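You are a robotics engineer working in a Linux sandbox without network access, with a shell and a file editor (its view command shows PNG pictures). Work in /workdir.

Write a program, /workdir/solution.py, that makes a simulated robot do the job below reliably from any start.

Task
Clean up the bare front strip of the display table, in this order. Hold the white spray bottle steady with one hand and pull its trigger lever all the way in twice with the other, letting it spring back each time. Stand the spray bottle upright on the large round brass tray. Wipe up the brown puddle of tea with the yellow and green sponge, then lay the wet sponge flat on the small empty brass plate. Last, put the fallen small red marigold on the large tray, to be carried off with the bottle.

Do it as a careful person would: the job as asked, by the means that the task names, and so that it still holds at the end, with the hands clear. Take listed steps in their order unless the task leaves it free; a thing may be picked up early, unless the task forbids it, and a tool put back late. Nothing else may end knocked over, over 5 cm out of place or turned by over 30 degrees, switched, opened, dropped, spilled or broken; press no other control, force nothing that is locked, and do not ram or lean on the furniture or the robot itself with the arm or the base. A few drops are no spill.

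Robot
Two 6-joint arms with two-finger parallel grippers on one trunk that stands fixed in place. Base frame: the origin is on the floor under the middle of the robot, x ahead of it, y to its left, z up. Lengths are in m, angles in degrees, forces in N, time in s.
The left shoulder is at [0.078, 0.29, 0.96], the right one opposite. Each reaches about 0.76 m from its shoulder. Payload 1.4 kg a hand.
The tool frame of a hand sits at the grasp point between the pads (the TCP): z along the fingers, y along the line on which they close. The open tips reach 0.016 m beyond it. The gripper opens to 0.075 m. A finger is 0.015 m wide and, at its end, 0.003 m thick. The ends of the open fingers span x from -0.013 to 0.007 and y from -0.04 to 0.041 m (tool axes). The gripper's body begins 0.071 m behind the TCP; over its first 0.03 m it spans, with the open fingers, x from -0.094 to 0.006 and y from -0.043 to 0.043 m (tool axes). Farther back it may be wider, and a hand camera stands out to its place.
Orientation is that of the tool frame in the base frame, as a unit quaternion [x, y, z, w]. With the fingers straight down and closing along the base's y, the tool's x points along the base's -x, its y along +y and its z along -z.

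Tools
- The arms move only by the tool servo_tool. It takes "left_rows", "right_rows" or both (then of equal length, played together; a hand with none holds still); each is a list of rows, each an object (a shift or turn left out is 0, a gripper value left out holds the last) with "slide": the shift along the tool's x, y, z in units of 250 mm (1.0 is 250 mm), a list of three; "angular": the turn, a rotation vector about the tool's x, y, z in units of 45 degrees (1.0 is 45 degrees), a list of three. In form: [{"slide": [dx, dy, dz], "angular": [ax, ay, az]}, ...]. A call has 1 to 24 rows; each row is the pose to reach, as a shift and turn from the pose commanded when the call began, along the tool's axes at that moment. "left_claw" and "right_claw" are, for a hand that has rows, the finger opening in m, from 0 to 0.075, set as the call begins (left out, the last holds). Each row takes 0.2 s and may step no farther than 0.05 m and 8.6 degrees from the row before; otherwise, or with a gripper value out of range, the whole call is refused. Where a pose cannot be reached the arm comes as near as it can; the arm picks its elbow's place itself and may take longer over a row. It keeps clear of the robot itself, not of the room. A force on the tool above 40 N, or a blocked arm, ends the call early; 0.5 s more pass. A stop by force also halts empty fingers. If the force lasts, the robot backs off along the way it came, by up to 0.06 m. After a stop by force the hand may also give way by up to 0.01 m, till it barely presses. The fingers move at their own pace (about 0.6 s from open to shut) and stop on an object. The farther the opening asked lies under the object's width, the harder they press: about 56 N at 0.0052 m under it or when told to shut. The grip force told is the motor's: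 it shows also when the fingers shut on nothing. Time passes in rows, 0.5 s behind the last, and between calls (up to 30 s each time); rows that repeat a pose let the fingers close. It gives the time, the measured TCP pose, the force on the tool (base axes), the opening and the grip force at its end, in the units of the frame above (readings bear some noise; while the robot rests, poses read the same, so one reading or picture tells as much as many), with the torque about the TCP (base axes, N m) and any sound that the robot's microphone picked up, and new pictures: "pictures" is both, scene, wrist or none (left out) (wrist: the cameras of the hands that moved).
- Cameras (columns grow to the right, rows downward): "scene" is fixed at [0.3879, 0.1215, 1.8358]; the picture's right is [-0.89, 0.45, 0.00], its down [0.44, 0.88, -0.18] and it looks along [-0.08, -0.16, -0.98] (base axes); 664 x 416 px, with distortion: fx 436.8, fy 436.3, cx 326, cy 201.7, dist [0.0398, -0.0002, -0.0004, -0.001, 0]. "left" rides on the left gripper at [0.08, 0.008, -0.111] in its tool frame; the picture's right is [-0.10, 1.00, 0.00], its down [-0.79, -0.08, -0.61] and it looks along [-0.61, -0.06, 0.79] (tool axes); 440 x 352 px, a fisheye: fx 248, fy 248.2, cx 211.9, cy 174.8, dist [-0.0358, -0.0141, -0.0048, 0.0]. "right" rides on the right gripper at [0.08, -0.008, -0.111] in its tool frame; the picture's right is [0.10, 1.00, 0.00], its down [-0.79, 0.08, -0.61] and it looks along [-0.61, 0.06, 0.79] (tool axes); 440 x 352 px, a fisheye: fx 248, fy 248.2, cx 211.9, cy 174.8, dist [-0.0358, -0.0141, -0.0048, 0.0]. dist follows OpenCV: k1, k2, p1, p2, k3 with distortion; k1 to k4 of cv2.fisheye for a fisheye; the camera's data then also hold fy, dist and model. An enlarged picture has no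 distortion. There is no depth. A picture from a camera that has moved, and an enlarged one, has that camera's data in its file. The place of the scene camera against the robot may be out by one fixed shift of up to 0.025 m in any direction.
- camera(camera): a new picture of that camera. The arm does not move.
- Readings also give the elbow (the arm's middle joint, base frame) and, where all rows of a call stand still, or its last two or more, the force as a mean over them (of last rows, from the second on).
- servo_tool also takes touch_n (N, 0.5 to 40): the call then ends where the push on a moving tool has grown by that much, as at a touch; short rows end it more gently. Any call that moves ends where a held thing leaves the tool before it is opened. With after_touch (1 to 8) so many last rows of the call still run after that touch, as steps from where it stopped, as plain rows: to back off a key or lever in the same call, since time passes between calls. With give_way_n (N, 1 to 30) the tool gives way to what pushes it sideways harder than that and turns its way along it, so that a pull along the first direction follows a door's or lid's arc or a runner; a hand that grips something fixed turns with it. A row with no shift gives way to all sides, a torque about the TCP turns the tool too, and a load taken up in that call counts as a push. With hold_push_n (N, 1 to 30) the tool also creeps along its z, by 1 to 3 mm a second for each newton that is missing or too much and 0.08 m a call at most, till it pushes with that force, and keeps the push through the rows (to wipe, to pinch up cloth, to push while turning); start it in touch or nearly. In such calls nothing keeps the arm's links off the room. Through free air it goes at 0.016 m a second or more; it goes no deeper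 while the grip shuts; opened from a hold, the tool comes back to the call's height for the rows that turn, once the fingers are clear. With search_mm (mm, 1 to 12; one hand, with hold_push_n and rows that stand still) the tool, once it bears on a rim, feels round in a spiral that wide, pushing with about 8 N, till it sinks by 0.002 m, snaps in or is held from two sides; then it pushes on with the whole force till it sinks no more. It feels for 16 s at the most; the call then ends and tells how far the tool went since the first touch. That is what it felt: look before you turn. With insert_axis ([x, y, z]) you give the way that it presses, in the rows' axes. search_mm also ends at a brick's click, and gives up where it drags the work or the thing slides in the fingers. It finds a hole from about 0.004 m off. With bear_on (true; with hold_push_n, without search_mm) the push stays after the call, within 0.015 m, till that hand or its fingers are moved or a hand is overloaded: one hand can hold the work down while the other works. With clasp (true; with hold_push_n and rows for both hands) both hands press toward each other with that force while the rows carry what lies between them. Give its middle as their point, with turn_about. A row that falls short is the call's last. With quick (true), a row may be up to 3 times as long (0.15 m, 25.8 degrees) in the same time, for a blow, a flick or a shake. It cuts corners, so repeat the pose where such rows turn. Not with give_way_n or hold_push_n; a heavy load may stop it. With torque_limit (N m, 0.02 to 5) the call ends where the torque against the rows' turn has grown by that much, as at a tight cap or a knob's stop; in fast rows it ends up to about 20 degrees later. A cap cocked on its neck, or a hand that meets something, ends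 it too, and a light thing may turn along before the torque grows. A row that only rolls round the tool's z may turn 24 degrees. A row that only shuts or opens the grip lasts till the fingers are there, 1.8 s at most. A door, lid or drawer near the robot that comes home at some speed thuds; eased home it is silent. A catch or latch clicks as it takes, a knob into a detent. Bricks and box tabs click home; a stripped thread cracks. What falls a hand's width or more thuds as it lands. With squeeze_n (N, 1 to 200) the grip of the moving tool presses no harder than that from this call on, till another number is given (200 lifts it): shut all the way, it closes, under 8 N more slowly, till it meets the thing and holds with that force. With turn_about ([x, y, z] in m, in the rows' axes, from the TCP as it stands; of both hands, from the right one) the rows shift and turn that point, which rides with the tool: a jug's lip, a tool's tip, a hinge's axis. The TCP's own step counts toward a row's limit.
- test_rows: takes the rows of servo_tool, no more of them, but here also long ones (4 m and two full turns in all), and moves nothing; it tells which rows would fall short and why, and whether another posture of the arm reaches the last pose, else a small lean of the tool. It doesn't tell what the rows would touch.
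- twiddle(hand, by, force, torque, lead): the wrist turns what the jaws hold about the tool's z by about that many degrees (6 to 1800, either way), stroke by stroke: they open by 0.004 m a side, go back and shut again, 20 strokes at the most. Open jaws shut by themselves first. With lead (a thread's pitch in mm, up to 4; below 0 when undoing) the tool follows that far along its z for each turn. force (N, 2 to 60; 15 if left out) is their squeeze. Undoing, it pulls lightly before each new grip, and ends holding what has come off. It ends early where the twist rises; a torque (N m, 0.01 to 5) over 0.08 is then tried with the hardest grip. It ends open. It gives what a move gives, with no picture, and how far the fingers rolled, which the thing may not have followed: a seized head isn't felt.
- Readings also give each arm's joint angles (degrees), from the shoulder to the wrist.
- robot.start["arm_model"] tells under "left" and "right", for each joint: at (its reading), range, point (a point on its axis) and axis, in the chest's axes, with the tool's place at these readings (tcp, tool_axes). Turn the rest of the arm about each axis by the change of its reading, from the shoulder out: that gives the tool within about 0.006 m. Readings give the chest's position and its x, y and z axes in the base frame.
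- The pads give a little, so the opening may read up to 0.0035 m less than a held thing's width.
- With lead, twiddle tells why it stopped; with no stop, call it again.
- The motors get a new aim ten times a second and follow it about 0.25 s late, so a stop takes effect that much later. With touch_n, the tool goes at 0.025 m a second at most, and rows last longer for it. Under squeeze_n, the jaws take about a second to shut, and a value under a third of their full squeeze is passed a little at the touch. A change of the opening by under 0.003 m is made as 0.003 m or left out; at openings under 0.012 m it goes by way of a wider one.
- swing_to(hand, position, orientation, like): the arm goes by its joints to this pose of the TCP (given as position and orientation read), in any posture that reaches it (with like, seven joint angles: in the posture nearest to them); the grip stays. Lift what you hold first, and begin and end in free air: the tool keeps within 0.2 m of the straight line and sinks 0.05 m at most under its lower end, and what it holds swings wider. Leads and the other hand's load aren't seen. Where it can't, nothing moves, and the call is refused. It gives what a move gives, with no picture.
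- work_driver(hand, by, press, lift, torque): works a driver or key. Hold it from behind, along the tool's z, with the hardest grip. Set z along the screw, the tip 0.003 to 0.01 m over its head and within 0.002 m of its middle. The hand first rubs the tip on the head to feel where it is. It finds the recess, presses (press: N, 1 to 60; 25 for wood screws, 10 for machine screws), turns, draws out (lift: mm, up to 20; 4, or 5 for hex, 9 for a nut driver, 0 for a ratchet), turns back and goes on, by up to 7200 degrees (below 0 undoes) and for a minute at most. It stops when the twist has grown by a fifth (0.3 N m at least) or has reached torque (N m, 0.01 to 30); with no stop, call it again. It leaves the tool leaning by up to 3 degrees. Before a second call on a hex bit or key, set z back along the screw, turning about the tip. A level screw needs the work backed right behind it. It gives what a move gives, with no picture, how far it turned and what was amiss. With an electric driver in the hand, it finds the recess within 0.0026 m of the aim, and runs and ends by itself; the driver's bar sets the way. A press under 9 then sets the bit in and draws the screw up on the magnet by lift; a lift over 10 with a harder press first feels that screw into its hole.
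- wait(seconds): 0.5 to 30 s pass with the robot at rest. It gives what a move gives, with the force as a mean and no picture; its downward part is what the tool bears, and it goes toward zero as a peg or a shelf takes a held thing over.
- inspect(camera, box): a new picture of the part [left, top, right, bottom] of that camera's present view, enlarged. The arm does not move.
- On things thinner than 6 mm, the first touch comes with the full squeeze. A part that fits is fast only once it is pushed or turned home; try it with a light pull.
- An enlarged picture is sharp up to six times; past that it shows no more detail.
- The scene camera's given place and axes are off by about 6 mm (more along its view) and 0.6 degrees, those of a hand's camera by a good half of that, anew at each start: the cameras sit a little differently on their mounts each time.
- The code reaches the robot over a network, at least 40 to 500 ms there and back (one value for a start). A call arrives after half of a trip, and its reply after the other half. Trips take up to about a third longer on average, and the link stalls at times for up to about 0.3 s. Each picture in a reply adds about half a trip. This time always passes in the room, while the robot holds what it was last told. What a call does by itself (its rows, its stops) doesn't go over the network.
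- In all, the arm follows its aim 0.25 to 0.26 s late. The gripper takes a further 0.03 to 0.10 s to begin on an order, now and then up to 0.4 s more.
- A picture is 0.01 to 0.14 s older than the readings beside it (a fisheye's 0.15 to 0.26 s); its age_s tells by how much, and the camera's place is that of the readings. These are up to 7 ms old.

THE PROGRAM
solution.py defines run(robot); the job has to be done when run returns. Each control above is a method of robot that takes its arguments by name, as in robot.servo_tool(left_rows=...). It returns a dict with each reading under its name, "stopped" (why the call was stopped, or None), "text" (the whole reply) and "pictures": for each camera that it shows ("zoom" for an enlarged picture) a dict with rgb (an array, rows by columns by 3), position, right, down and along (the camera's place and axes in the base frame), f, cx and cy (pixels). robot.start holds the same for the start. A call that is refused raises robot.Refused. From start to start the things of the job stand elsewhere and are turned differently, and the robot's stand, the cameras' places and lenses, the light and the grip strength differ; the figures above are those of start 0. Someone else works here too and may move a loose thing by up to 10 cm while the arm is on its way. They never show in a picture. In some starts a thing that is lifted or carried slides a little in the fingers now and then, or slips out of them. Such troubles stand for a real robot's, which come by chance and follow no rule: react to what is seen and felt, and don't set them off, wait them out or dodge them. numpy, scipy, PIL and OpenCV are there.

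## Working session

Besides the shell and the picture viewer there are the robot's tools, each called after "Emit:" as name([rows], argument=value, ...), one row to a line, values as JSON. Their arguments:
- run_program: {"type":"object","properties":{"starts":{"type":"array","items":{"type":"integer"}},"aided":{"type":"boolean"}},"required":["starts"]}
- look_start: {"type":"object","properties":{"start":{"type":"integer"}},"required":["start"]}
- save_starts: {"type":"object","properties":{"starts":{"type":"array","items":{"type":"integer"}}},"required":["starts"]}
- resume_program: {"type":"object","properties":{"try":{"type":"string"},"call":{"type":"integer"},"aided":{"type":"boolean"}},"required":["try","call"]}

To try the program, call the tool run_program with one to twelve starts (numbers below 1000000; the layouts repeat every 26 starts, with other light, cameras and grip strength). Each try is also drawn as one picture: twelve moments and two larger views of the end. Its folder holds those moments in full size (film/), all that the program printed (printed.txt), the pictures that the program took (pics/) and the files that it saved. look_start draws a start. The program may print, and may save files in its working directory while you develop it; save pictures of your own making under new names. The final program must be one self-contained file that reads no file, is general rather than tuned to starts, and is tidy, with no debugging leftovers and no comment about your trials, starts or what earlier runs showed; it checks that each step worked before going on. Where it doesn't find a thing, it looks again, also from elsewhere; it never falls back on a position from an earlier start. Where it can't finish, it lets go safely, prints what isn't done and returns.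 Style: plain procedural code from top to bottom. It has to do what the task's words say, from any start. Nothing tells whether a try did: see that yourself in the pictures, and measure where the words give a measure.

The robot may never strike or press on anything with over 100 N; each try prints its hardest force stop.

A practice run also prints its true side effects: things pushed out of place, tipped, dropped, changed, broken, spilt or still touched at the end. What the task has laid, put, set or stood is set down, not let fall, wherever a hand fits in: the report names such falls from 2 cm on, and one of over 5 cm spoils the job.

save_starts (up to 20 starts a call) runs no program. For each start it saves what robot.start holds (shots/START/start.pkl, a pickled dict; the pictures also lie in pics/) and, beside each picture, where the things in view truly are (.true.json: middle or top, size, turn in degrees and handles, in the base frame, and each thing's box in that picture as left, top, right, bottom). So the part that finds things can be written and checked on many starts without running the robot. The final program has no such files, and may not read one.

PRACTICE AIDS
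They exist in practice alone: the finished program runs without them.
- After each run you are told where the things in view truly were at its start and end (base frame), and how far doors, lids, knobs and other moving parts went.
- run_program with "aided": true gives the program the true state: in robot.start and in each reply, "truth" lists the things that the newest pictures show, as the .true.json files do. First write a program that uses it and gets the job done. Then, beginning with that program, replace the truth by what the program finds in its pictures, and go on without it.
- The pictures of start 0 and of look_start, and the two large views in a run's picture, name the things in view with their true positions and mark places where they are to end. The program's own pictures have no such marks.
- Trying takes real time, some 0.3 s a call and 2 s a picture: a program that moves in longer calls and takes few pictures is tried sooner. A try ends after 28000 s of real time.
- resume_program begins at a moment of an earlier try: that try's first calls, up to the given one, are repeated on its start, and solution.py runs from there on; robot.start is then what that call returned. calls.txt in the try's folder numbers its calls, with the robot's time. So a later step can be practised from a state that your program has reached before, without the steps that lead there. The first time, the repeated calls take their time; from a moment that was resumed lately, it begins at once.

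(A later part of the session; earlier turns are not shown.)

Emit:
run_program(starts=[18,14], aided=true)

```text
start 18: the program ran to its end; ended at 263 s after 197 calls; force stops 0; side effects: none; picture: runs/016_start18/film.png
truly, at the start (base frame, m): spray bottle middle [0.576, -0.085, 0.885], turned -22.0 degrees; spray bottle trigger middle [0.542, -0.072, 0.975], turned to -0.0 degrees (shut 0.0, open 20.0); large brass tray middle [0.49, 0.208, 0.76], turned 83.0 degrees; sponge middle [0.405, -0.168, 0.766]; empty brass plate middle [0.499, -0.36, 0.758], turned -151.0 degrees; red marigold middle [0.609, 0.0, 0.762], turned -111.0 degrees
truly, at the end (base frame, m): spray bottle middle [0.508, 0.225, 0.889], turned -44.0 degrees; spray bottle trigger middle [0.482, 0.251, 0.979], turned to -0.0 degrees (shut 0.0, open 20.0); large brass tray middle [0.49, 0.208, 0.76], turned 83.0 degrees; sponge middle [0.507, -0.361, 0.77]; empty brass plate middle [0.499, -0.36, 0.758], turned -151.0 degrees; red marigold middle [0.453, 0.158, 0.766], turned -51.0 degrees
truly, parts that move: spray bottle trigger turns from 0 (shut) to 20 (open) degrees: -0 at the start, -0 to 20 on the way, -0 at the end; canopy tassel turns from -60 (shut) to 60 (open) degrees: 0 at the start, 0 to 0 on the way, 0 at the end; canopy tassel turns from -60 (shut) to 60 (open) degrees: 0 at the start, 0 to 0 on the way, 0 at the end; rose-frocked doll rider turns from -70 (shut) to 70 (open) degrees: -0 at the start, -0 to -0 on the way, -0 at the end; blue-frocked doll rider turns from -70 (shut) to 70 (open) degrees: -0 at the start, -0 to -0 on the way, -0 at the end; umbrella ride canopy turns from 0 (shut) to 360 (open) degrees: -0 at the start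, -0 to -0 on the way, -0 at the end; canopy tassel turns from -60 (shut) to 60 (open) degrees: 0 at the start, 0 to 0 on the way, 0 at the end; floral-frocked doll rider turns from -70 (shut) to 70 (open) degrees: -0 at the start, -0 to -0 on the way, -0 at the end
True

start 14: the program ran to its end; ended at 303 s after 197 calls; force stops 0; side effects: sponge was laid on the spill, not wiped over it; picture: runs/016_start14/film.png
truly, at the start (base frame, m): spray bottle middle [0.527, -0.079, 0.885], turned 78.0 degrees; spray bottle trigger middle [0.52, -0.114, 0.975], turned to -0.0 degrees (shut 0.0, open 20.0); large brass tray middle [0.433, 0.204, 0.76], turned 90.0 degrees; sponge middle [0.405, -0.093, 0.766]; empty brass plate middle [0.441, -0.314, 0.758], turned 148.0 degrees; red marigold middle [0.485, 0.038, 0.762], turned -52.0 degrees
truly, at the end (base frame, m): spray bottle middle [0.453, 0.211, 0.889], turned -45.0 degrees; spray bottle trigger middle [0.427, 0.237, 0.979], turned to -0.0 degrees (shut 0.0, open 20.0); large brass tray middle [0.433, 0.204, 0.76], turned 90.0 degrees; sponge middle [0.405, -0.093, 0.766]; empty brass plate middle [0.441, -0.314, 0.758], turned 148.0 degrees; red marigold middle [0.485, 0.038, 0.762], turned -52.0 degrees
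truly, parts that move: spray bottle trigger turns from 0 (shut) to 20 (open) degrees: -0 at the start, -0 to 20 on the way, -0 at the end; swing switch turns from 0 (shut) to 24 (open) degrees: -0 at the start, -0 to -0 on the way, -0 at the end; umbrella switch turns from 0 (shut) to 24 (open) degrees: -0 at the start, -0 to -0 on the way, -0 at the end; canopy tassel turns from -60 (shut) to 60 (open) degrees: 0 at the start, 0 to 0 on the way, 0 at the end; canopy tassel turns from -60 (shut) to 60 (open) degrees: 0 at the start, 0 to 0 on the way, 0 at the end; blonde doll's right arm turns from 0 (shut) to 130 (open) degrees: 61.5 at the start, 61.5 to 61.5 on the way, 61.5 at the end; blonde doll's left arm turns from 0 (shut) to 130 (open) degrees: 6 at the start, 6 to 6 on the way, 6 at the end; carousel switch turns from 0 (shut) to 24 (open) degrees: -0 at the start, -0 to -0 on the way, -0 at the end
False
```

```bash
cd /workdir; cat > dev/lg.sh <<'EOF'
#!/bin/bash
# compact log: dev/lg.sh rundir [grep -v pattern]
grep -v "settle<\|fold_to<\|look<search\|look<bottle_near\|look<find_bottle${2:+\\|$2}" /workdir/runs/$1*/log.txt | sed 's/ err \[[^]]*\]//; s/  */ /g' | cut -c1-${W:-170}
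EOF
chmod +x dev/lg.sh; dev/lg.sh 016_start18
```

```text
 # search find_cloth scene {place=[0.654 0. 0.75 ]}
 # candidate {place=[ 0.5807 -0.1006 0.969 ] yaw=159.1 lean=[-0. -0.] match=(0.8363 0.8132)}
 # search <lambda> scene {place=[ 0.5807 -0.1006 0.969 ] yaw=159.1 lean=[-0. -0.] match=(0.8363 0.8132)}
 # search find_tray scene {place=[0.4891 0.1964 0.7701] yaw=-1.32e-05 lean=[0. 0.] match=0.8848}
 # plan (left -20.92 25)
10 look<take_bottle camera scene T:spray [0.576, -0.085, 0.885] y-22.0 t0 z0.75 trig -0.0
 # candidate {place=[ 0.5807 -0.1007 0.969 ] yaw=159.1 lean=[-0. 0.] match=(0.8426 0.7956)}
 # bottle_near left {place=[ 0.5923 -0.0821 0.9548] yaw=158.3 lean=[5.8 9.4] match=(0.8685 0.6612)}
 # bottle_near left {place=[ 0.5892 -0.0824 0.9578] yaw=158.1 lean=[4.8 5.6] match=(0.9234 0.6032)}
22 grip<take_bottle l n6 at [ 0.5808 -0.0795 0.9916] sag [-2 1 2] az -21.3 p 25.7 r 2.5 F [-1.9, 2.1, 0.9] gap 0.0239 55.2
 # shift left [ 0.0076 0.0183 -0. ]
23 note<take_bottle camera scene T:spray [0.576, -0.085, 0.885] y-22.0 t0 z0.75 trig -0.0
24 lead_bottle<spin_bottle l n10 at [ 0.5781 -0.083 0.9909] sag [-4 -5 -1] az -36.6 p 25.0 r 1.4 F [-3.2, 0.0, 1.1] gap 0.0239 54.9
25 note<lead_bottle camera scene T:spray [0.572, -0.09, 0.885] y-37.0 t0 z0.75 trig -0.0
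 # bottle_near right {place=[ 0.5703 -0.0822 0.9828] yaw=145.9 lean=[ 3.6 -1.1] match=(0.8684 0.5187)}
 # bottle_near right {place=[ 0.5709 -0.0843 0.982 ] yaw=145.9 lean=[ 3.8 -1.1] match=(0.874 0.4497)}
 # bottle_near right {place=[ 0.5711 -0.0856 0.9816] yaw=146.7 lean=[ 3.3 -0.9] match=(0.8613 0.3481)}
42 look<lever_angle camera right T:spray [0.573, -0.088, 0.885] y-36.0 t0 z0.75 trig -0.0
 # lever -3.889 {place=[ 0.5762 -0.0772 0.9907] yaw=148.5 lean=[ 2.6 -3.6] match=(0.7646 0.3363)}
44 grip<pull_trigger r n8 at [ 0.5563 -0.0836 0.9556] sag [ 0 -1 -2] az 56.2 p 0.0 r 5.4 F [-4.0, -2.3, 0.2] gap 0.0534 54.5 | heard: click
45 look<lever_angle camera right T:spray [0.572, -0.088, 0.885] y-37.0 t0 z0.75 trig 20.0
 # lever 15.91 {place=[ 0.5782 -0.0718 0.9952] yaw=155.2 lean=[ 0.5 -2.8] match=(0.5917 0.2781)}
47 grip<pull_trigger r n6 at [ 0.5522 -0.0785 0.9555] sag [-4 4 -2] az 57.4 p 0.1 r 5.7 F [-2.8, 0.0, 0.2] gap 0.075 0.1
48 look<lever_angle camera right T:spray [0.574, -0.085, 0.885] y-36.0 t0 z0.75 trig -0.0
 # lever -4.63 {place=[ 0.5801 -0.0748 0.9932] yaw=150 lean=[ 2.5 -4.9] match=(0.7866 0.3291)}
50 grip<pull_trigger r n8 at [ 0.5571 -0.0823 0.9547] sag [ 1 0 -2] az 55.8 p 0.2 r 5.2 F [-4.1, -0.5, 0.8] gap 0.0531 55.0 | heard: click
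51 look<lever_angle camera right T:spray [0.572, -0.087, 0.885] y-37.0 t0 z0.75 trig 20.0
 # lever 0.6333 {place=[ 0.5788 -0.0717 0.9944] yaw=161.7 lean=[-2.2 -2.1] match=(0.6223 0.2759)}
53 grip<pull_trigger r n6 at [ 0.5527 -0.0783 0.9551] sag [-3 4 -2] az 57.3 p 0.1 r 5.9 F [-3.2, -0.3, -0.2] gap 0.075 0.1
54 look<lever_angle camera right T:spray [0.574, -0.085, 0.885] y-36.0 t0 z0.75 trig -0.0
 # lever -4.845 {place=[ 0.5803 -0.0752 0.9932] yaw=149.2 lean=[ 2.9 -5. ] match=(0.7662 0.3464)}
56 grip<let_go r n5 at [ 0.5527 -0.0783 0.9552] sag [-3 4 -2] az 57.4 p 0.1 r 6.0 F [-3.0, -0.8, 0.7] gap 0.075 0.0
57 let_go<pull_trigger r n6 at [ 0.4984 -0.1598 0.9531] sag [ 1 3 -4] az 56.9 p 0.2 r 6.1 F [4.6, 1.7, -0.8] gap 0.075 0.0
59 look<carry_to_tray camera scene T:spray [0.574, -0.085, 0.885] y-36.0 t0 z0.75 trig -0.0
 # goal [0.5175 0.2363 0.9571] -43.58
60 lead_bottle<carry_to_tray l n24 at [0.5127 0.2434 1.0262] sag [-15 6 -62] az -43.1 p 25.6 r 2.1 F [-1.8, -2.8, -9.9] gap 0.0239 55.0
61 note<lead_bottle camera scene T:spray [0.509, 0.245, 0.919] y-43.0 t2 z0.783 trig -0.0
62 look<carry_to_tray camera scene T:spray [0.509, 0.245, 0.919] y-43.0 t2 z0.783 trig -0.0
 # tray again {place=[0.4895 0.1954 0.7701] yaw=-4.119e-05 lean=[0. 0.] match=0.8011}
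63 lead_bottle<carry_to_tray l n20 at [0.5108 0.2445 0.9942] sag [-1 3 1] az -43.2 p 25.1 r 2.4 F [-1.6, -1.4, 0.6] gap 0.0239 55.0
64 note<lead_bottle camera scene T:spray [0.51, 0.246, 0.89] y-43.0 t2 z0.753 trig -0.0
 # release [-0.0084 0.1585 0.0047] [0.5159 0.239 0.7362]
65 grip<let_go l n5 at [0.5108 0.2444 0.9943] sag [-1 3 1] az -43.2 p 25.1 r 2.4 F [-1.3, -1.6, -0.8] gap 0.0745 0.0
66 let_go<release_bottle l n6 at [0.4354 0.3198 0.9946] sag [4 3 1] az -43.2 p 25.0 r 3.0 F [4.4, 1.9, 0.3] gap 0.0745 0.1
 # candidate {place=[0.5145 0.2426 0.969 ] yaw=137.7 lean=[ 0. -0.] match=(0.8758 0.8389)}
 # search <lambda> scene {place=[0.5145 0.2426 0.969 ] yaw=137.7 lean=[ 0. -0.] match=(0.8758 0.8389)}
 # search find_tray scene {place=[0.489 0.1957 0.7701] yaw=-3.086e-06 lean=[0. 0.] match=0.8225}
 # plan (left -42.31 25)
73 look<take_bottle camera scene T:spray [0.513, 0.25, 0.889] y-43.0 t0 z0.754 trig -0.0
 # candidate {place=[0.5144 0.2426 0.969 ] yaw=137.7 lean=[ 0. -0.] match=(0.8715 0.8454)}
 # bottle_near left {place=[0.5263 0.2351 0.9598] yaw=137.7 lean=[6.5 6.4] match=(0.8743 0.4991)}
 # bottle_near left {place=[0.5224 0.2435 0.9617] yaw=136.9 lean=[4.8 4.9] match=(0.9169 0.49)}
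86 grip<take_bottle l n6 at [0.5179 0.2488 1.002 ] sag [-2 5 1] az -42.4 p 24.8 r 0.5 F [-3.9, -1.0, 0.9] gap 0.0239 55.3
 # shift left [ 0.0094 0.0009 -0. ]
87 note<take_bottle camera scene T:spray [0.514, 0.25, 0.889] y-42.0 t0 z0.754 trig -0.0
88 lead_bottle<spin_bottle l n15 at [0.5183 0.2515 1.0011] sag [ 2 7 -1] az -6.6 p 25.4 r 1.7 F [3.6, 0.4, 0.2] gap 0.0239 55.1
89 note<lead_bottle camera scene T:spray [0.515, 0.253, 0.889] y-7.0 t0 z0.754 trig -0.0
90 look<carry_to_tray camera scene T:spray [0.515, 0.253, 0.889] y-7.0 t0 z0.754 trig -0.0
 # goal [0.5188 0.2155 0.9675] -44.01
91 lead_bottle<carry_to_tray l n15 at [0.5097 0.2231 1.043 ] sag [-18 7 -57] az -43.5 p 24.9 r 0.6 F [-6.4, -1.7, -9.4] gap 0.0239 55.2
92 note<lead_bottle camera scene T:spray [0.504, 0.222, 0.928] y-43.0 t0 z0.793 trig -0.0
93 look<carry_to_tray camera scene T:spray [0.504, 0.222, 0.928] y-43.0 t0 z0.793 trig -0.0
 # tray again {place=[0.4898 0.1955 0.77 ] yaw=9.717e-06 lean=[0. 0.] match=0.8069}
94 lead_bottle<carry_to_tray l n20 at [0.5124 0.2244 1.0021] sag [-1 3 -1] az -43.8 p 25.3 r 0.4 F [-1.6, -0.4, -1.1] gap 0.0239 55.2
95 note<lead_bottle camera scene T:spray [0.508, 0.224, 0.889] y-44.0 t0 z0.754 trig -0.0
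 # release [0.2858 0.0757 0.0015] [0.5178 0.2201 0.7441]
96 grip<let_go l n5 at [0.5124 0.2247 1.0021] sag [-1 4 -1] az -43.8 p 25.3 r 0.4 F [-0.9, -1.4, -0.3] gap 0.075 0.1
97 let_go<release_bottle l n6 at [0.4382 0.3009 1.0045] sag [5 4 1] az -43.5 p 25.4 r 0.6 F [3.7, 0.4, 0.9] gap 0.075 0.0
 # candidate {place=[0.5092 0.217 0.969 ] yaw=136.5 lean=[ 0. -0.] match=(0.8664 0.8599)}
 # search <lambda> scene {place=[0.5092 0.217 0.969 ] yaw=136.5 lean=[ 0. -0.] match=(0.8664 0.8599)}
 # search find_tray scene {place=[0.4892 0.1962 0.7701] yaw=2.4e-05 lean=[0. 0.] match=0.8514}
 # search find_sponge scene {place=[ 0.4048 -0.1869 0.782 ] yaw=31.9 lean=[ 0. -0.] match=0.9387}
 # search find_plate scene {place=[ 0.5019 -0.3817 0.766 ] yaw=4.226e-06 lean=[-0. 0.] match=0.9238}
 # search find_marigold scene {place=[ 0.6126 -0.0139 0.762 ] yaw=-2.501e-06 lean=[ 0. -0.] match=0.9117}
 # search <lambda> scene {place=[ 0.4455 -0.0465 0.75 ] points=4499}
 # near {place=[ 0.3952 -0.1719 0.782 ] yaw=31.9 lean=[ 0. -0.] match=0.9387 camera=scene}
108 look<take_from_table camera right T:spong [0.405, -0.168, 0.766] yNone tNone z0
 # near {place=[ 0.4029 -0.1633 0.7866] yaw=29.46 lean=[1.8 1.4] match=0.9712}
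110 look<take_from_table camera right T:spong [0.405, -0.168, 0.766] yNone tNone z0
 # near {place=[ 0.4003 -0.1636 0.7842] yaw=29.32 lean=[1.5 1.8] match=0.9474}
115 grip<take_from_table r n10 at [ 0.3991 -0.1647 0.779 ] sag [ 1 3 -1] az 29.2 p 70.2 r -0.3 F [0.8, 0.5, -0.3] gap 0.0409 7.2
 # shift right [-0.0045 0.0233 0. ]
118 note<take_from_table camera scene T:spong [0.406, -0.165, 0.795] yNone tNone z0
 # wipe [ 0.4505 -0.0465 0.75 ] 0.025 63.33
121 wipe<do_sponge r n5 at [ 0.4497 -0.0197 0.7794] sag [ 6 6 18] az 63.6 p 69.1 r -0.5 F [-3.0, -2.1, 4.6] gap 0.0391 7.4
122 wipe<do_sponge r n24 at [ 0.4648 -0.0068 0.7761] sag [ 16 -10 15] az 62.7 p 70.6 r -2.2 F [6.8, -0.8, 5.7] gap 0.0393 8.3
 # trail 0.01847 0.02492
123 note<wipe camera scene T:spong [0.472, -0.013, 0.766] yNone tNone z0
124 wipe<do_sponge r n24 at [ 0.4689 -0.0066 0.7766] sag [10 -8 16] az 63.1 p 71.1 r -1.1 F [3.0, -0.6, 4.1] gap 0.0393 8.3
125 wipe<do_sponge r n1 at [ 0.467 -0.0053 0.776 ] sag [ 18 -10 15] az 62.7 p 70.7 r -2.4 F [7.7, 1.0, 5.1] gap 0.0393 7.9
 # trail 0.02015 0.02757
126 note<wipe camera scene T:spong [0.475, -0.012, 0.766] yNone tNone z0
127 wipe<do_sponge r n7 at [ 0.4422 -0.0269 0.7929] sag [-1 -1 -8] az 63.9 p 71.6 r 0.2 F [0.3, 0.6, -2.4] gap 0.0391 7.9
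130 look<tea_left camera scene T:spong [0.5, -0.356, 0.799] yNone tNone z0
 # tea left 0
133 look<do_sponge camera right T:spong [0.5, -0.357, 0.799] yNone tNone z0
 # plate near {place=[ 0.4993 -0.3612 0.766 ] yaw=1.149e-05 lean=[1.2 3.5] match=0.8767}
135 look<do_sponge camera right T:spong [0.5, -0.359, 0.794] yNone tNone z0
 # plate near {place=[ 0.5008 -0.3613 0.767 ] yaw=5.661e-06 lean=[ 1.2 -1.3] match=0.9093}
139 set_down<do_sponge r n3 at [ 0.5038 -0.3615 0.781 ] sag [ 6 3 12] az -10.5 p 69.2 r 0.1 F [-6.6, 0.5, 5.2] gap 0.0393 7.6
140 note<set_down camera scene T:spong [0.507, -0.361, 0.771] yNone tNone z0
141 grip<let_go r n5 at [ 0.5034 -0.3617 0.7796] sag [ 6 3 10] az -10.5 p 69.3 r 0.0 F [-0.4, 0.7, 3.5] gap 0.075 0.1
142 let_go<set_down r n5 at [ 0.4854 -0.3595 0.8491] sag [-2 3 -8] az -10.6 p 71.3 r -0.0 F [-1.5, 1.2, -4.3] gap 0.075 0.0
143 look<do_sponge camera right T:spong [0.507, -0.361, 0.77] yNone tNone z0
144 look<do_sponge camera right T:spong [0.507, -0.361, 0.77] yNone tNone z0
 # after {place=[ 0.5021 -0.3603 0.7689] yaw=3.901e-06 lean=[ 1.3 -1.2] match=0.9169} {place=[ 0.5098 -0.362 0.7886] yaw=169.2 lean=[2.7 0.3] match=0.9276}
 # search find_sponge scene {place=[ 0.5106 -0.3853 0.782 ] yaw=171.6 lean=[ 0. -0.] match=0.9317}
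 # search find_plate scene {place=[ 0.5022 -0.3822 0.766 ] yaw=4.303e-06 lean=[-0. -0.] match=0.8447}
 # search find_tray scene {place=[0.4892 0.1962 0.7701] yaw=2.955e-05 lean=[0. 0.] match=0.8491}
 # candidate {place=[0.5092 0.217 0.969 ] yaw=136.5 lean=[ 0. -0.] match=(0.8669 0.8581)}
 # search <lambda> scene {place=[0.5092 0.217 0.969 ] yaw=136.5 lean=[ 0. -0.] match=(0.8669 0.8581)}
 # search find_marigold scene {place=[ 0.6125 -0.0139 0.762 ] yaw=-3.385e-06 lean=[ 0. -0.] match=0.9111}
 # near {place=[ 0.6219 -0.0131 0.762 ] yaw=-3.385e-06 lean=[ 0. -0.] match=0.9111 camera=scene}
155 look<take_from_table camera left T:red m [0.609, 0.0, 0.762] y-111.0 t0 z0.75
 # near {place=[0.615 0.0054 0.7567] yaw=-3.379e-06 lean=[0. 0.] match=0.9341}
159 look<take_from_table camera left T:red m [0.574, 0.079, 0.762] y-104.0 t0 z0.75
 # near {place=[0.5799 0.0827 0.7642] yaw=2.126e-06 lean=[-0. 0.] match=0.9335}
 # search find_tray scene {place=[0.4892 0.1962 0.7701] yaw=3.332e-05 lean=[0. 0.] match=0.8497}
 # candidate {place=[0.5092 0.217 0.969 ] yaw=136.5 lean=[ 0. -0.] match=(0.8674 0.8604)}
 # search <lambda> scene {place=[0.5092 0.217 0.969 ] yaw=136.5 lean=[ 0. -0.] match=(0.8674 0.8604)}
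 # search find_marigold scene {place=[0.5762 0.0661 0.762 ] yaw=3.782e-07 lean=[ 0. -0.] match=0.9045}
 # near {place=[0.5856 0.0669 0.762 ] yaw=3.782e-07 lean=[ 0. -0.] match=0.9045 camera=scene}
169 look<take_from_table camera left T:red m [0.574, 0.079, 0.762] y-104.0 t0 z0.75
 # near {place=[0.5797 0.0853 0.7567] yaw=-1.948e-06 lean=[0. 0.] match=0.9324}
172 look<take_from_table camera left T:red m [0.574, 0.079, 0.762] y-104.0 t0 z0.75
 # near {place=[0.5831 0.0834 0.7554] yaw=-1.118e-06 lean=[-0. 0.] match=0.8666}
177 grip<take_from_table l n10 at [0.5841 0.0843 0.764 ] sag [ 6 6 11] az 22.7 p 49.5 r 0.9 F [-1.0, -0.3, 2.0] gap 0.0248 3.8
 # shift left [ 0.0068 0.0174 -0. ]
180 note<take_from_table camera scene T:red m [0.57, 0.077, 0.791] y-104.0 t2 z0.779
 # spot [-0.0373 -0.0444 0. ] 70
182 look<do_marigold camera left T:red m [0.439, 0.101, 0.797] y-48.0 t2 z0.784
 # tray near None [0.496 0.2136 0.797 ]
187 set_down<do_marigold l n3 at [0.4568 0.1709 0.7704] sag [ 6 2 16] az 69.7 p 50.3 r 0.6 F [-3.6, 2.0, 6.1] gap 0.0214 8.3
188 note<set_down camera scene T:red m [0.453, 0.158, 0.766] y-49.0 t1 z0.754
189 grip<let_go l n5 at [0.4683 0.1674 0.7723] sag [17 -1 17] az 69.6 p 49.8 r -2.4 F [-2.1, 0.4, 6.1] gap 0.0552 0.1
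190 let_go<set_down l n5 at [0.4457 0.1589 0.8298] sag [ 1 8 -8] az 70.1 p 49.5 r 2.7 F [0.0, 1.3, -2.0] gap 0.0554 0.0
 # search find_tray scene {place=[0.4893 0.1966 0.7701] yaw=1.349e-05 lean=[0. 0.] match=0.831}
 # candidate {place=[0.5091 0.2171 0.969 ] yaw=136.5 lean=[ 0. -0.] match=(0.8668 0.8553)}
 # search <lambda> scene {place=[0.5091 0.2171 0.969 ] yaw=136.5 lean=[ 0. -0.] match=(0.8668 0.8553)}
 # search find_marigold scene {place=[0.4515 0.147 0.762 ] yaw=-2.118e-06 lean=[0. 0.] match=0.6938}
```

```bash
cd /workdir; dev/lg.sh 016_start14 | head -120
```

```text
 # search find_cloth scene {place=[0.598 0. 0.75 ]}
 # candidate {place=[ 0.5113 -0.1946 0.969 ] yaw=70.25 lean=[-0. -0.] match=(0.2733 0.9832)}
 # candidate {place=[ 0.4898 -0.1054 0.969 ] yaw=314.4 lean=[-0. 0.] match=(0.3954 0.8319)}
 # candidate {place=[ 0.4807 -0.1201 0.969 ] yaw=332.7 lean=[-0. 0.] match=(0.2972 0.9138)}
 # candidate {place=[ 0.4898 -0.1052 0.969 ] yaw=314.4 lean=[-0. 0.] match=(0.3965 0.8289)}
 # candidate {place=[ 0.5109 -0.1945 0.969 ] yaw=69.71 lean=[-0. -0.] match=(0.2732 0.9828)}
 # candidate {place=[ 0.4797 -0.1214 0.969 ] yaw=334.3 lean=[-0. 0.] match=(0.2874 0.9206)}
 # candidate {place=[ 0.4898 -0.1052 0.969 ] yaw=314.3 lean=[-0. 0.] match=(0.4011 0.8336)}
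 # candidate {place=[ 0.4801 -0.1208 0.969 ] yaw=333.7 lean=[-0. 0.] match=(0.2971 0.9205)}
 # candidate {place=[ 0.4744 -0.1389 0.969 ] yaw=-7.632 lean=[-0. 0.] match=(0.2272 0.9824)}
 # search <lambda> scene None
 # candidate {place=[ 0.5114 -0.1946 0.969 ] yaw=70.32 lean=[-0. -0.] match=(0.2739 0.983)}
 # candidate {place=[ 0.4896 -0.1055 0.969 ] yaw=314.6 lean=[-0. 0.] match=(0.3936 0.8349)}
 # candidate {place=[ 0.4807 -0.1201 0.969 ] yaw=332.7 lean=[-0. 0.] match=(0.2976 0.9142)}
 # candidate {place=[ 0.5113 -0.1947 0.969 ] yaw=70.41 lean=[-0. -0.] match=(0.275 0.9832)}
 # candidate {place=[ 0.4895 -0.1055 0.969 ] yaw=314.7 lean=[-0. 0.] match=(0.3943 0.8323)}
 # candidate {place=[ 0.48 -0.1211 0.969 ] yaw=334 lean=[-0. 0.] match=(0.2914 0.9183)}
 # candidate {place=[ 0.4898 -0.1051 0.969 ] yaw=314.2 lean=[-0. 0.] match=(0.4016 0.8326)}
 # candidate {place=[ 0.4806 -0.12 0.969 ] yaw=332.7 lean=[-0. 0.] match=(0.302 0.9152)}
 # candidate {place=[ 0.4744 -0.1389 0.969 ] yaw=-7.469 lean=[-0. 0.] match=(0.2273 0.9824)}
 # search <lambda> scene None
 # candidate {place=[ 0.454 -0.2483 0.9696] yaw=204 lean=[-44.1 -14.1] match=(0.4193 0.7208)}
 # candidate {place=[ 0.4451 -0.2266 0.9715] yaw=207.8 lean=[-46.3 -18.1] match=(0.3999 0.714)}
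 # candidate {place=[ 0.3355 -0.234 0.9671] yaw=19.11 lean=[-38.7 -23.4] match=(0.2974 0.7087)}
 # candidate {place=[ 0.3511 -0.2673 0.966 ] yaw=21.83 lean=[-42.8 -24.2] match=(0.3303 0.6485)}
 # candidate {place=[ 0.3434 -0.2526 0.966 ] yaw=16.42 lean=[-44.1 -24.5] match=(0.312 0.6555)}
 # candidate {place=[ 0.4584 -0.2472 0.9629] yaw=209.7 lean=[-39.7 -19.5] match=(0.2794 0.7556)}
 # candidate {place=[ 0.333 -0.2323 0.9603] yaw=20.14 lean=[-7.9 -6.1] match=(0.1343 0.8642)}
 # candidate {place=[ 0.3676 -0.286 0.9533] yaw=30.97 lean=[-4. -6.6] match=(0.1709 0.8317)}
 # candidate {place=[ 0.3259 -0.2192 0.9578] yaw=13.47 lean=[-10.3 -6.9] match=(0.1231 0.8213)}
 # search <lambda> left None
 # candidate {place=[ 0.557 -0.0533 0.9951] yaw=259.7 lean=[-1.2 0.9] match=(0.8931 0.9141)}
 # search <lambda> right {place=[ 0.557 -0.0533 0.9951] yaw=259.7 lean=[-1.2 0.9] match=(0.8931 0.9141)}
 # search find_tray scene {place=[0.4385 0.1858 0.77 ] yaw=-3.633e-06 lean=[-0. 0.] match=0.6075}
 # plan (right 79.67 25)
 # bottle_near right {place=[ 0.5307 -0.0638 0.9657] yaw=256.7 lean=[-7.3 -3.9] match=(0.8973 0.7614)}
 # bottle_near right {place=[ 0.5261 -0.0669 0.9745] yaw=258.4 lean=[-5.6 -4.2] match=(0.9128 0.6115)}
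42 grip<take_bottle r n6 at [ 0.5238 -0.0754 1.013 ] sag [ 3 -6 3] az 79.6 p 25.0 r -4.9 F [-6.2, -0.8, -1.2] gap 0.024 56.5
 # shift right [0. 0. 0.]
43 note<take_bottle camera scene T:spray [0.529, -0.079, 0.885] y79.0 t0 z0.75 trig -0.0
44 lead_bottle<spin_bottle r n24 at [ 0.5264 -0.0594 1.0206] sag [ 4 5 -8] az -14.9 p 25.1 r -0.5 F [-6.3, -5.8, -3.9] gap 0.024 57.1
45 lead_bottle<spin_bottle r n2 at [ 0.5268 -0.0595 1.0198] sag [9 6 7] az -15.0 p 25.1 r -0.5 F [-2.9, -3.0, -2.4] gap 0.024 57.1
46 note<lead_bottle camera scene T:spray [0.533, -0.076, 0.887] y-15.0 t5 z0.748 trig -0.0
 # release [ 4.458 -1.0449 -0.0073] [ 0.5392 -0.0415 0.7626]
47 release_bottle<turn_for_left r n3 at [ 0.5337 -0.0441 1.0187] sag [ 2 -5 9] az -15.4 p 25.6 r -3.9 F [-6.4, -6.2, -0.3] gap 0.024 57.5
48 note<release_bottle camera scene T:spray [0.537, -0.068, 0.887] y-15.0 t8 z0.747 trig -0.0
 # release [ 1.3024 0.3801 -0.0563] [ 0.5397 -0.0404 0.7607]
49 grip<let_go r n5 at [ 0.5361 -0.0449 1.016 ] sag [ 5 -5 6] az -16.2 p 25.5 r -4.5 F [-4.8, -4.1, -1.1] gap 0.075 0.1
50 let_go<release_bottle r n6 at [ 0.435 -0.0093 1.0089] sag [10 1 -1] az -15.8 p 26.0 r -4.8 F [2.8, 5.1, 1.1] gap 0.0748 0.1
 # candidate {place=[ 0.5081 -0.1328 0.969 ] yaw=110.2 lean=[-0. -0.] match=(0.5149 0.8322)}
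 # candidate {place=[ 0.4917 -0.1356 0.969 ] yaw=92.66 lean=[-0. -0.] match=(0.4322 0.8943)}
 # candidate {place=[ 0.4715 -0.132 0.969 ] yaw=70.05 lean=[-0. -0.] match=(0.3562 0.893)}
 # candidate {place=[ 0.5087 -0.1326 0.969 ] yaw=110.7 lean=[-0. -0.] match=(0.5188 0.8298)}
 # candidate {place=[ 0.491 -0.1356 0.969 ] yaw=91.73 lean=[-0. -0.] match=(0.4332 0.8955)}
 # candidate {place=[ 0.4717 -0.1318 0.969 ] yaw=70.11 lean=[-0. -0.] match=(0.3577 0.8932)}
 # search <lambda> scene None
 # candidate {place=[ 0.5082 -0.1328 0.969 ] yaw=110.3 lean=[-0. -0.] match=(0.5144 0.8324)}
 # candidate {place=[ 0.4921 -0.1355 0.969 ] yaw=93.04 lean=[-0. -0.] match=(0.4336 0.8937)}
 # candidate {place=[ 0.4716 -0.132 0.969 ] yaw=70.05 lean=[-0. -0.] match=(0.3565 0.8935)}
 # candidate {place=[ 0.5087 -0.1325 0.969 ] yaw=110.8 lean=[-0. -0.] match=(0.5185 0.8286)}
 # candidate {place=[ 0.4911 -0.1356 0.969 ] yaw=91.83 lean=[-0. -0.] match=(0.4328 0.8951)}
 # candidate {place=[ 0.4717 -0.1318 0.969 ] yaw=70.04 lean=[-0. -0.] match=(0.3581 0.8924)}
 # search <lambda> scene None
 # candidate {place=[ 0.4557 -0.2511 0.9704] yaw=205.3 lean=[-46.1 -16.2] match=(0.4204 0.7025)}
 # candidate {place=[ 0.4443 -0.225 0.9734] yaw=206.9 lean=[-44.7 -18.5] match=(0.3677 0.7455)}
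 # candidate {place=[ 0.3406 -0.2487 0.9584] yaw=15.9 lean=[-34.6 -19.1] match=(0.2423 0.7549)}
 # candidate {place=[ 0.4486 -0.2389 0.9746] yaw=203.9 lean=[-47.3 -15.5] match=(0.4263 0.6782)}
 # candidate {place=[ 0.4426 -0.2228 0.9731] yaw=209.2 lean=[-49.5 -20.1] match=(0.4012 0.6793)}
 # candidate {place=[ 0.442 -0.2145 0.9629] yaw=210.3 lean=[-38.9 -19.5] match=(0.2869 0.6565)}
 # candidate {place=[ 0.3382 -0.2411 0.9577] yaw=18.78 lean=[-7.8 -7.3] match=(0.143 0.8555)}
 # candidate {place=[ 0.447 -0.2203 0.9548] yaw=210.3 lean=[-3.4 -1. ] match=(0.1513 0.7836)}
 # candidate {place=[ 0.4207 -0.1689 0.9642] yaw=210.9 lean=[-7.9 -4. ] match=(0.1479 0.6487)}
 # search <lambda> left None
 # candidate {place=[ 0.5577 -0.064 0.9942] yaw=155.7 lean=[-0.8 -0.3] match=(0.8968 0.9379)}
 # search <lambda> right {place=[ 0.5577 -0.064 0.9942] yaw=155.7 lean=[-0.8 -0.3] match=(0.8968 0.9379)}
 # search find_tray scene {place=[0.4385 0.1858 0.77 ] yaw=-4.184e-06 lean=[-0. 0.] match=0.6069}
 # plan (left -24.31 25)
 # bottle_near left {place=[ 0.5382 -0.0935 0.9739] yaw=160.2 lean=[2.2 2.5] match=(0.8989 0.7045)}
 # bottle_near left {place=[ 0.5319 -0.0931 0.975 ] yaw=157.2 lean=[3.2 4.2] match=(0.9264 0.6943)}
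90 grip<take_bottle l n6 at [ 0.5253 -0.0894 1.0151] sag [3 2 8] az -24.3 p 25.2 r 1.2 F [-1.4, 0.7, 1.3] gap 0.0238 56.5
 # shift left [0. 0. 0.]
91 note<take_bottle camera scene T:spray [0.524, -0.087, 0.885] y-23.0 t0 z0.75 trig -0.0
92 lead_bottle<spin_bottle l n11 at [ 0.5326 -0.0867 1.0155] sag [6 1 0] az -39.0 p 24.8 r 1.3 F [-4.0, 1.9, -1.4] gap 0.0238 57.7
93 note<lead_bottle camera scene T:spray [0.53, -0.085, 0.885] y-38.0 t0 z0.75 trig -0.0
 # bottle_near right {place=[ 0.5247 -0.0723 0.9985] yaw=149.9 lean=[ 0.4 -6.7] match=(0.8997 0.7122)}
 # bottle_near right {place=[ 0.5242 -0.0738 0.9969] yaw=148.4 lean=[ 1.5 -6.1] match=(0.8939 0.6828)}
 # bottle_near right {place=[ 0.5231 -0.0738 0.9965] yaw=148 lean=[ 1.1 -5.9] match=(0.8742 0.5694)}
111 look<lever_angle camera right T:spray [0.533, -0.081, 0.885] y-36.0 t1 z0.75 trig -0.0
 # lever -4.894 {place=[ 0.5295 -0.0599 1.0077] yaw=152.4 lean=[ 1.6 -11.7] match=(0.7113 0.3591)}
113 grip<pull_trigger r n8 at [ 0.5082 -0.0723 0.9702] sag [ 6 -12 -5] az 55.6 p -0.2 r 0.2 F [-2.1, -4.3, 1.8] gap 0.0535 57.1 | heard: click
114 look<lever_angle camera right T:spray [0.531, -0.081, 0.885] y-37.0 t1 z0.75 trig 20.0
 # lever -20.91 {place=[ 0.5319 -0.0541 1.0103] yaw=158.8 lean=[-5.3 -4.2] match=(0.5247 0.3759)}
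116 grip<pull_trigger r n6 at [ 0.5027 -0.0652 0.9701] sag [ 0 -5 -5] az 57.3 p -0.2 r 0.5 F [-2.9, -1.7, 1.2] gap 0.075 0.0
117 look<lever_angle camera right T:spray [0.534, -0.077, 0.885] y-37.0 t0 z0.75 trig -0.0
 # lever -5.635 {place=[ 0.5319 -0.0562 1.0098] yaw=151.5 lean=[ 3.1 -11.9] match=(0.7892 0.3806)}
119 grip<pull_trigger r n8 at [ 0.5087 -0.0712 0.9697] sag [ 6 -11 -5] az 55.4 p -0.0 r 0.0 F [-2.2, -2.2, -0.3] gap 0.0532 56.6 | heard: click
120 look<lever_angle camera right T:spray [0.532, -0.079, 0.885] y-37.0 t0 z0.75 trig 20.0
 # lever -51.7 {place=[ 0.533 -0.0529 1.0111] yaw=157.4 lean=[-6.7 -3.3] match=(0.5101 0.3493)}
122 grip<pull_trigger r n6 at [ 0.5031 -0.0652 0.9693] sag [ 1 -5 -5] az 57.3 p -0.1 r 0.3 F [-3.1, -0.5, 0.3] gap 0.075 0.1
123 look<lever_angle camera right T:spray [0.534, -0.077, 0.885] y-37.0 t0 z0.75 trig -0.0
 # lever -5.588 {place=[ 0.5321 -0.0554 1.0109] yaw=152.1 lean=[ 2.8 -12. ] match=(0.7718 0.352)}
125 grip<let_go r n5 at [ 0.5031 -0.0652 0.9693] sag [ 1 -5 -5] az 57.3 p -0.1 r 0.3 F [-1.9, -0.8, -0.3] gap 0.075 0.1
126 let_go<pull_trigger r n6 at [ 0.4407 -0.1361 0.9719] sag [ 2 1 -3] az 58.1 p -0.7 r -0.4 F [2.7, 0.9, -2.1] gap 0.075 0.0
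128 look<carry_to_tray camera scene T:spray [0.529, -0.083, 0.885] y-38.0 t0 z0.75 trig -0.0
 # goal [0.4605 0.2061 0.9806] -46.81
129 lead_bottle<carry_to_tray l n24 at [0.4622 0.2144 1.0569] sag [ -7 8 -50] az -45.8 p 24.7 r 1.9 F [5.2, -0.7, -4.3] gap 0.0238 56.9
130 note<lead_bottle camera scene T:spray [0.458, 0.212, 0.929] y-45.0 t1 z0.793 trig -0.0
131 look<carry_to_tray camera scene T:spray [0.458, 0.212, 0.929] y-45.0 t1 z0.793 trig -0.0
 # tray again {place=[0.4391 0.1858 0.77 ] yaw=-2.45e-07 lean=[-0. 0.] match=0.7234}
132 lead_bottle<carry_to_tray l n20 at [0.4572 0.2144 1.0146] sag [ 2 2 -2] az -46.3 p 25.2 r 1.9 F [-1.9, -0.9, -3.7] gap 0.0238 57.0
133 note<lead_bottle camera scene T:spray [0.454, 0.213, 0.889] y-45.0 t1 z0.753 trig -0.0
 # release [ 0.6144 -0.3331 0.0057] [0.4642 0.2114 0.7566]
134 grip<let_go l n5 at [0.4577 0.2139 1.0164] sag [3 2 0] az -46.3 p 25.1 r 1.7 F [-0.4, -0.4, -1.5] gap 0.0746 0.1
135 let_go<release_bottle l n6 at [0.3835 0.2929 1.0194] sag [4 1 3] az -46.2 p 25.0 r 1.7 F [3.2, 0.7, 0.9] gap 0.0746 0.1
 # candidate {place=[ 0.5027 -0.1588 0.969 ] yaw=336.2 lean=[-0. 0.] match=(0.2549 0.8925)}
 # candidate {place=[ 0.5136 -0.2082 0.969 ] yaw=36.05 lean=[-0. -0.] match=(0.1946 0.8625)}
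 # candidate {place=[0.3863 0.2637 0.969 ] yaw=320.8 lean=[ 0. -0.] match=(0.3489 0.7735)}
 # candidate {place=[0.4272 0.2829 0.969 ] yaw=270.5 lean=[ 0. -0.] match=(0.3428 0.8102)}
 # candidate {place=[0.4077 0.279 0.969 ] yaw=292.2 lean=[ 0. -0.] match=(0.3354 0.8191)}
 # candidate {place=[0.4083 0.2798 0.969 ] yaw=291.2 lean=[ 0. -0.] match=(0.3887 0.8017)}
```

```bash
cd /workdir && ls dev && wc -l dev/p*.py && cat dev/p1_motion.py
```

```text
base.py
build.sh
calib.py
cam.py
col.py
collect.py
e1.py
e2.py
e3.py
e4.py
e5.py
e6.py
h.py
kin.py
lg.sh
m0.png
m1.png
m2.png
m3.png
m4.png
mk.sh
mont.py
p1_motion.py
p2_vision.py
p3_old.py
p3_task.py
p4_dev.py
reach.py
show.py
t1.py
t2.py
t3.py
t4.py
t5.py
t6.py
t7.py
t8.py
tab.py
v.png
w.png
  198 dev/p1_motion.py
  433 dev/p2_vision.py
  244 dev/p3_old.py
  501 dev/p3_task.py
   79 dev/p4_dev.py
 1455 total
import re

import cv2
import numpy as np
from scipy import ndimage
from scipy.spatial.transform import Rotation

UP = np.array([0.0, 0.0, 1.0])
SIDE = {"left": 1.0, "right": -1.0}
JOINTS = [0, 1, 3, 4, 5, 6]
STIFFNESS = np.array([80.0, 80.0, 80.0, 10.0, 10.0, 10.0])
ORANGE, WHITE, LABEL = (255, 0, 0), (0, 255, 0), (0, 0, 255)
TABLE = 0.75
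STRIP = 0.30
COLLAR = 0.219
BOTTLE_WEIGHT = 8.0
DISH_FLOOR = 0.0045
SPONGE = (0.09, 0.06, 0.032)
TRAY, PLATE = (0.115, 0.02), (0.072, 0.016)

now = {}
aim = {}
room = {}
shift = {}


def heading(azimuth):
    return np.array([np.cos(np.radians(azimuth)), np.sin(np.radians(azimuth)), 0.0])


def azimuth_of(vector):
    return np.degrees(np.arctan2(vector[1], vector[0]))


def wrap(angle, period=360.0):
    return (angle + period / 2) % period - period / 2


def turn(degrees):
    """Rotation matrix of a rotation vector given in degrees."""
    return cv2.Rodrigues(np.radians(np.asarray(degrees, float)))[0]


def turn_of(matrix):
    return Rotation.from_matrix(matrix).as_rotvec(degrees=True)


def attitude(azimuth, pitch):
    """Tool axes with the fingers pointing to `azimuth`, `pitch` below level, closing sideways."""
    along = heading(azimuth) * np.cos(np.radians(pitch)) - UP * np.sin(np.radians(pitch))
    across = heading(azimuth + 90)
    return np.column_stack([np.cross(across, along), across, along])


def tool(hand):
    return np.array(now[hand + "_position"]), Rotation.from_quat(now[hand + "_orientation"]).as_matrix()


def joints(hand):
    return np.array(now[hand + "_joint angles"])[JOINTS]


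def gap(hand):
    return now[hand + "_finger_gap"]


def forward(hand, angles):
    """Tool place and axes, and each joint's point and axis, at these joint angles."""
    model = now["arm_model"][hand]
    axes, shift = np.eye(3), np.array(now["chest position"], float)
    points, hinges = [], []
    for angle, index in zip(angles, JOINTS):
        point, hinge = np.array(model["point"][index]), np.array(model["axis"][index])
        points.append(axes @ point + shift)
        hinges.append(axes @ hinge)
        step = turn(hinge * (angle - model["at"][index]))
        shift = shift + axes @ (point - step @ point)
        axes = axes @ step
    return axes @ model["tcp"] + shift, axes @ np.array(model["tool_axes"]).T, np.array(points), np.array(hinges)


def shoulder(hand):
    return np.array(now["arm_model"][hand]["point"][0]) * [1, 1, 0]


def outward(hand, place):
    return azimuth_of(np.asarray(place) - shoulder(hand))


def inverse(hand, place, axes):
    """Joint angles for a pose, and the degrees left to the nearest joint limit (below 0: out of reach)."""
    low, high = np.array(now["arm_model"][hand]["range"])[JOINTS].T
    angles = np.array([-SIDE[hand] * outward(hand, place - 0.15 * axes[:, 2]), 30, 80, 20, 90, 0.0])
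    for _ in range(40):
        at, at_axes, points, hinges = forward(hand, angles)
        error = np.r_[place - at, 0.2 * np.radians(turn_of(axes @ at_axes.T))]
        if np.linalg.norm(error) < 3e-4:
            straight_elbow = (angles[2] - 25) / 2
            return angles, min((angles - low).min(), (high - angles).min(), straight_elbow)
        jacobian = np.vstack([np.cross(hinges, at - points).T, 0.2 * hinges.T])
        step = np.degrees(jacobian.T @ np.linalg.solve(jacobian @ jacobian.T + 1e-4 * np.eye(6), error))
        angles = np.clip(angles + step * min(1, 25 / np.abs(step).max()), low, high)
    return angles, -5 - 500 * np.linalg.norm(error)


def leeway(hand, place, axes):
    return inverse(hand, place, axes)[1]


def braced(hand, place, axes, load):
    """The pose to command so that the soft joints come to (place, axes) with `load` newtons hanging there."""
    angles = inverse(hand, place, axes)[0]
    at, at_axes, points, hinges = forward(hand, angles)
    lifted = forward(hand, angles + np.degrees(np.cross(hinges, at - points) @ (load * UP) / STIFFNESS))
    return place + lifted[0] - at, lifted[1] @ at_axes.T @ axes


def line(start, end, step, angle):
    shift, twist = end[0] - start[0], turn_of(start[1].T @ end[1])
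    count = int(max(1, np.ceil(np.linalg.norm(shift) / step), np.ceil(np.linalg.norm(twist) / angle)))
    return [(start[0] + shift * part, start[1] @ turn(twist * part)) for part in np.arange(1, count + 1) / count]


def command(robot, hand, waypoints, step=0.02, angle=6.0, claw=None, **options):
    """Lead the commanded pose straight through (place, axes) waypoints. True unless the robot stopped on the way."""
    poses = []
    for start, end in zip([aim[hand], *waypoints], waypoints):
        poses += line(start, end, step, angle)
    if claw is not None:
        options[hand + "_claw"] = claw
    while poses:
        origin, frame = aim[hand]
        options[hand + "_rows"] = [{"slide": (frame.T @ (place - origin) / 0.25).tolist(),
                                    "angular": (turn_of(frame.T @ axes) / 45).tolist()} for place, axes in poses[:24]]
        now.update({"heard": None, **robot.servo_tool(**options)})
        if now["stopped"]:
            aim[hand] = tool(hand)
            return False
        short = re.search(r"out of reach.*?row (\d+)", now["text"])
        played = int(short[1]) if short else len(poses[:24])
        aim[hand], poses = poses[played - 1], poses[played:]
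    return True


def move(robot, hand, place, axes=None, **options):
    """Move by what lies between the measured pose and the goal, so that a steady sag is carried along."""
    at, at_axes = tool(hand)
    goal_axes = aim[hand][1] if axes is None else axes @ at_axes.T @ aim[hand][1]
    return command(robot, hand, [(aim[hand][0] + place - at, goal_axes)], **options)


def settle(robot, hand, place, axes, within=0.002, tries=4, step=0.015, **options):
    """Move, then correct what joint friction and the load have left over."""
    for _ in range(tries):
        if not move(robot, hand, place, axes, step=step, **options):
            return False
        if np.linalg.norm(tool(hand)[0] - place) < within:
            break
    return np.linalg.norm(tool(hand)[0] - place) < 0.02


def grip(robot, hand, opening, rows=5, **options):
    return command(robot, hand, [aim[hand]] * rows, claw=opening, **options)


def sweep(robot, hand, waypoints, **options):
    """Move through joint-space waypoints."""
    aim[hand], angles = tool(hand), joints(hand)
    poses = [forward(hand, angles)[:2]]
    for target in waypoints:
        fine = [forward(hand, angles + (target - angles) * part)[:2] for part in np.linspace(0, 1, 121)]
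        for before, pose in zip(fine, fine[1:]):
            if np.linalg.norm(pose[0] - poses[-1][0]) > 0.04 or np.linalg.norm(turn_of(poses[-1][1].T @ pose[1])) > 8:
                poses.append(before)
        poses.append(fine[-1])
        angles = target
    return command(robot, hand, poses[1:], 0.042, 8.2, **options)


def folded(hand, azimuth):
    """Joint angles with the hand drawn in and high, clear of all that stands on the table."""
    return inverse(hand, shoulder(hand) + 0.21 * heading(azimuth) + 1.07 * UP, attitude(azimuth, 60))[0]


def fold_to(robot, hand, azimuth, beyond=(), **options):
    facing = -SIDE[hand] * joints(hand)[0]
    return sweep(robot, hand, [folded(hand, facing), folded(hand, azimuth), *beyond], **options)


def park(robot, hand):
    return fold_to(robot, hand, 65 * SIDE[hand])


def reach(robot, hand, place, axes, rise, **options):
    """Draw the arm in, swing it round and come down to the pose from `rise` above it."""
    angles = inverse(hand, place, axes)[0]
    above = inverse(hand, place + rise * UP, axes)[0]
    return fold_to(robot, hand, -SIDE[hand] * angles[0], [above, angles], **options)
```

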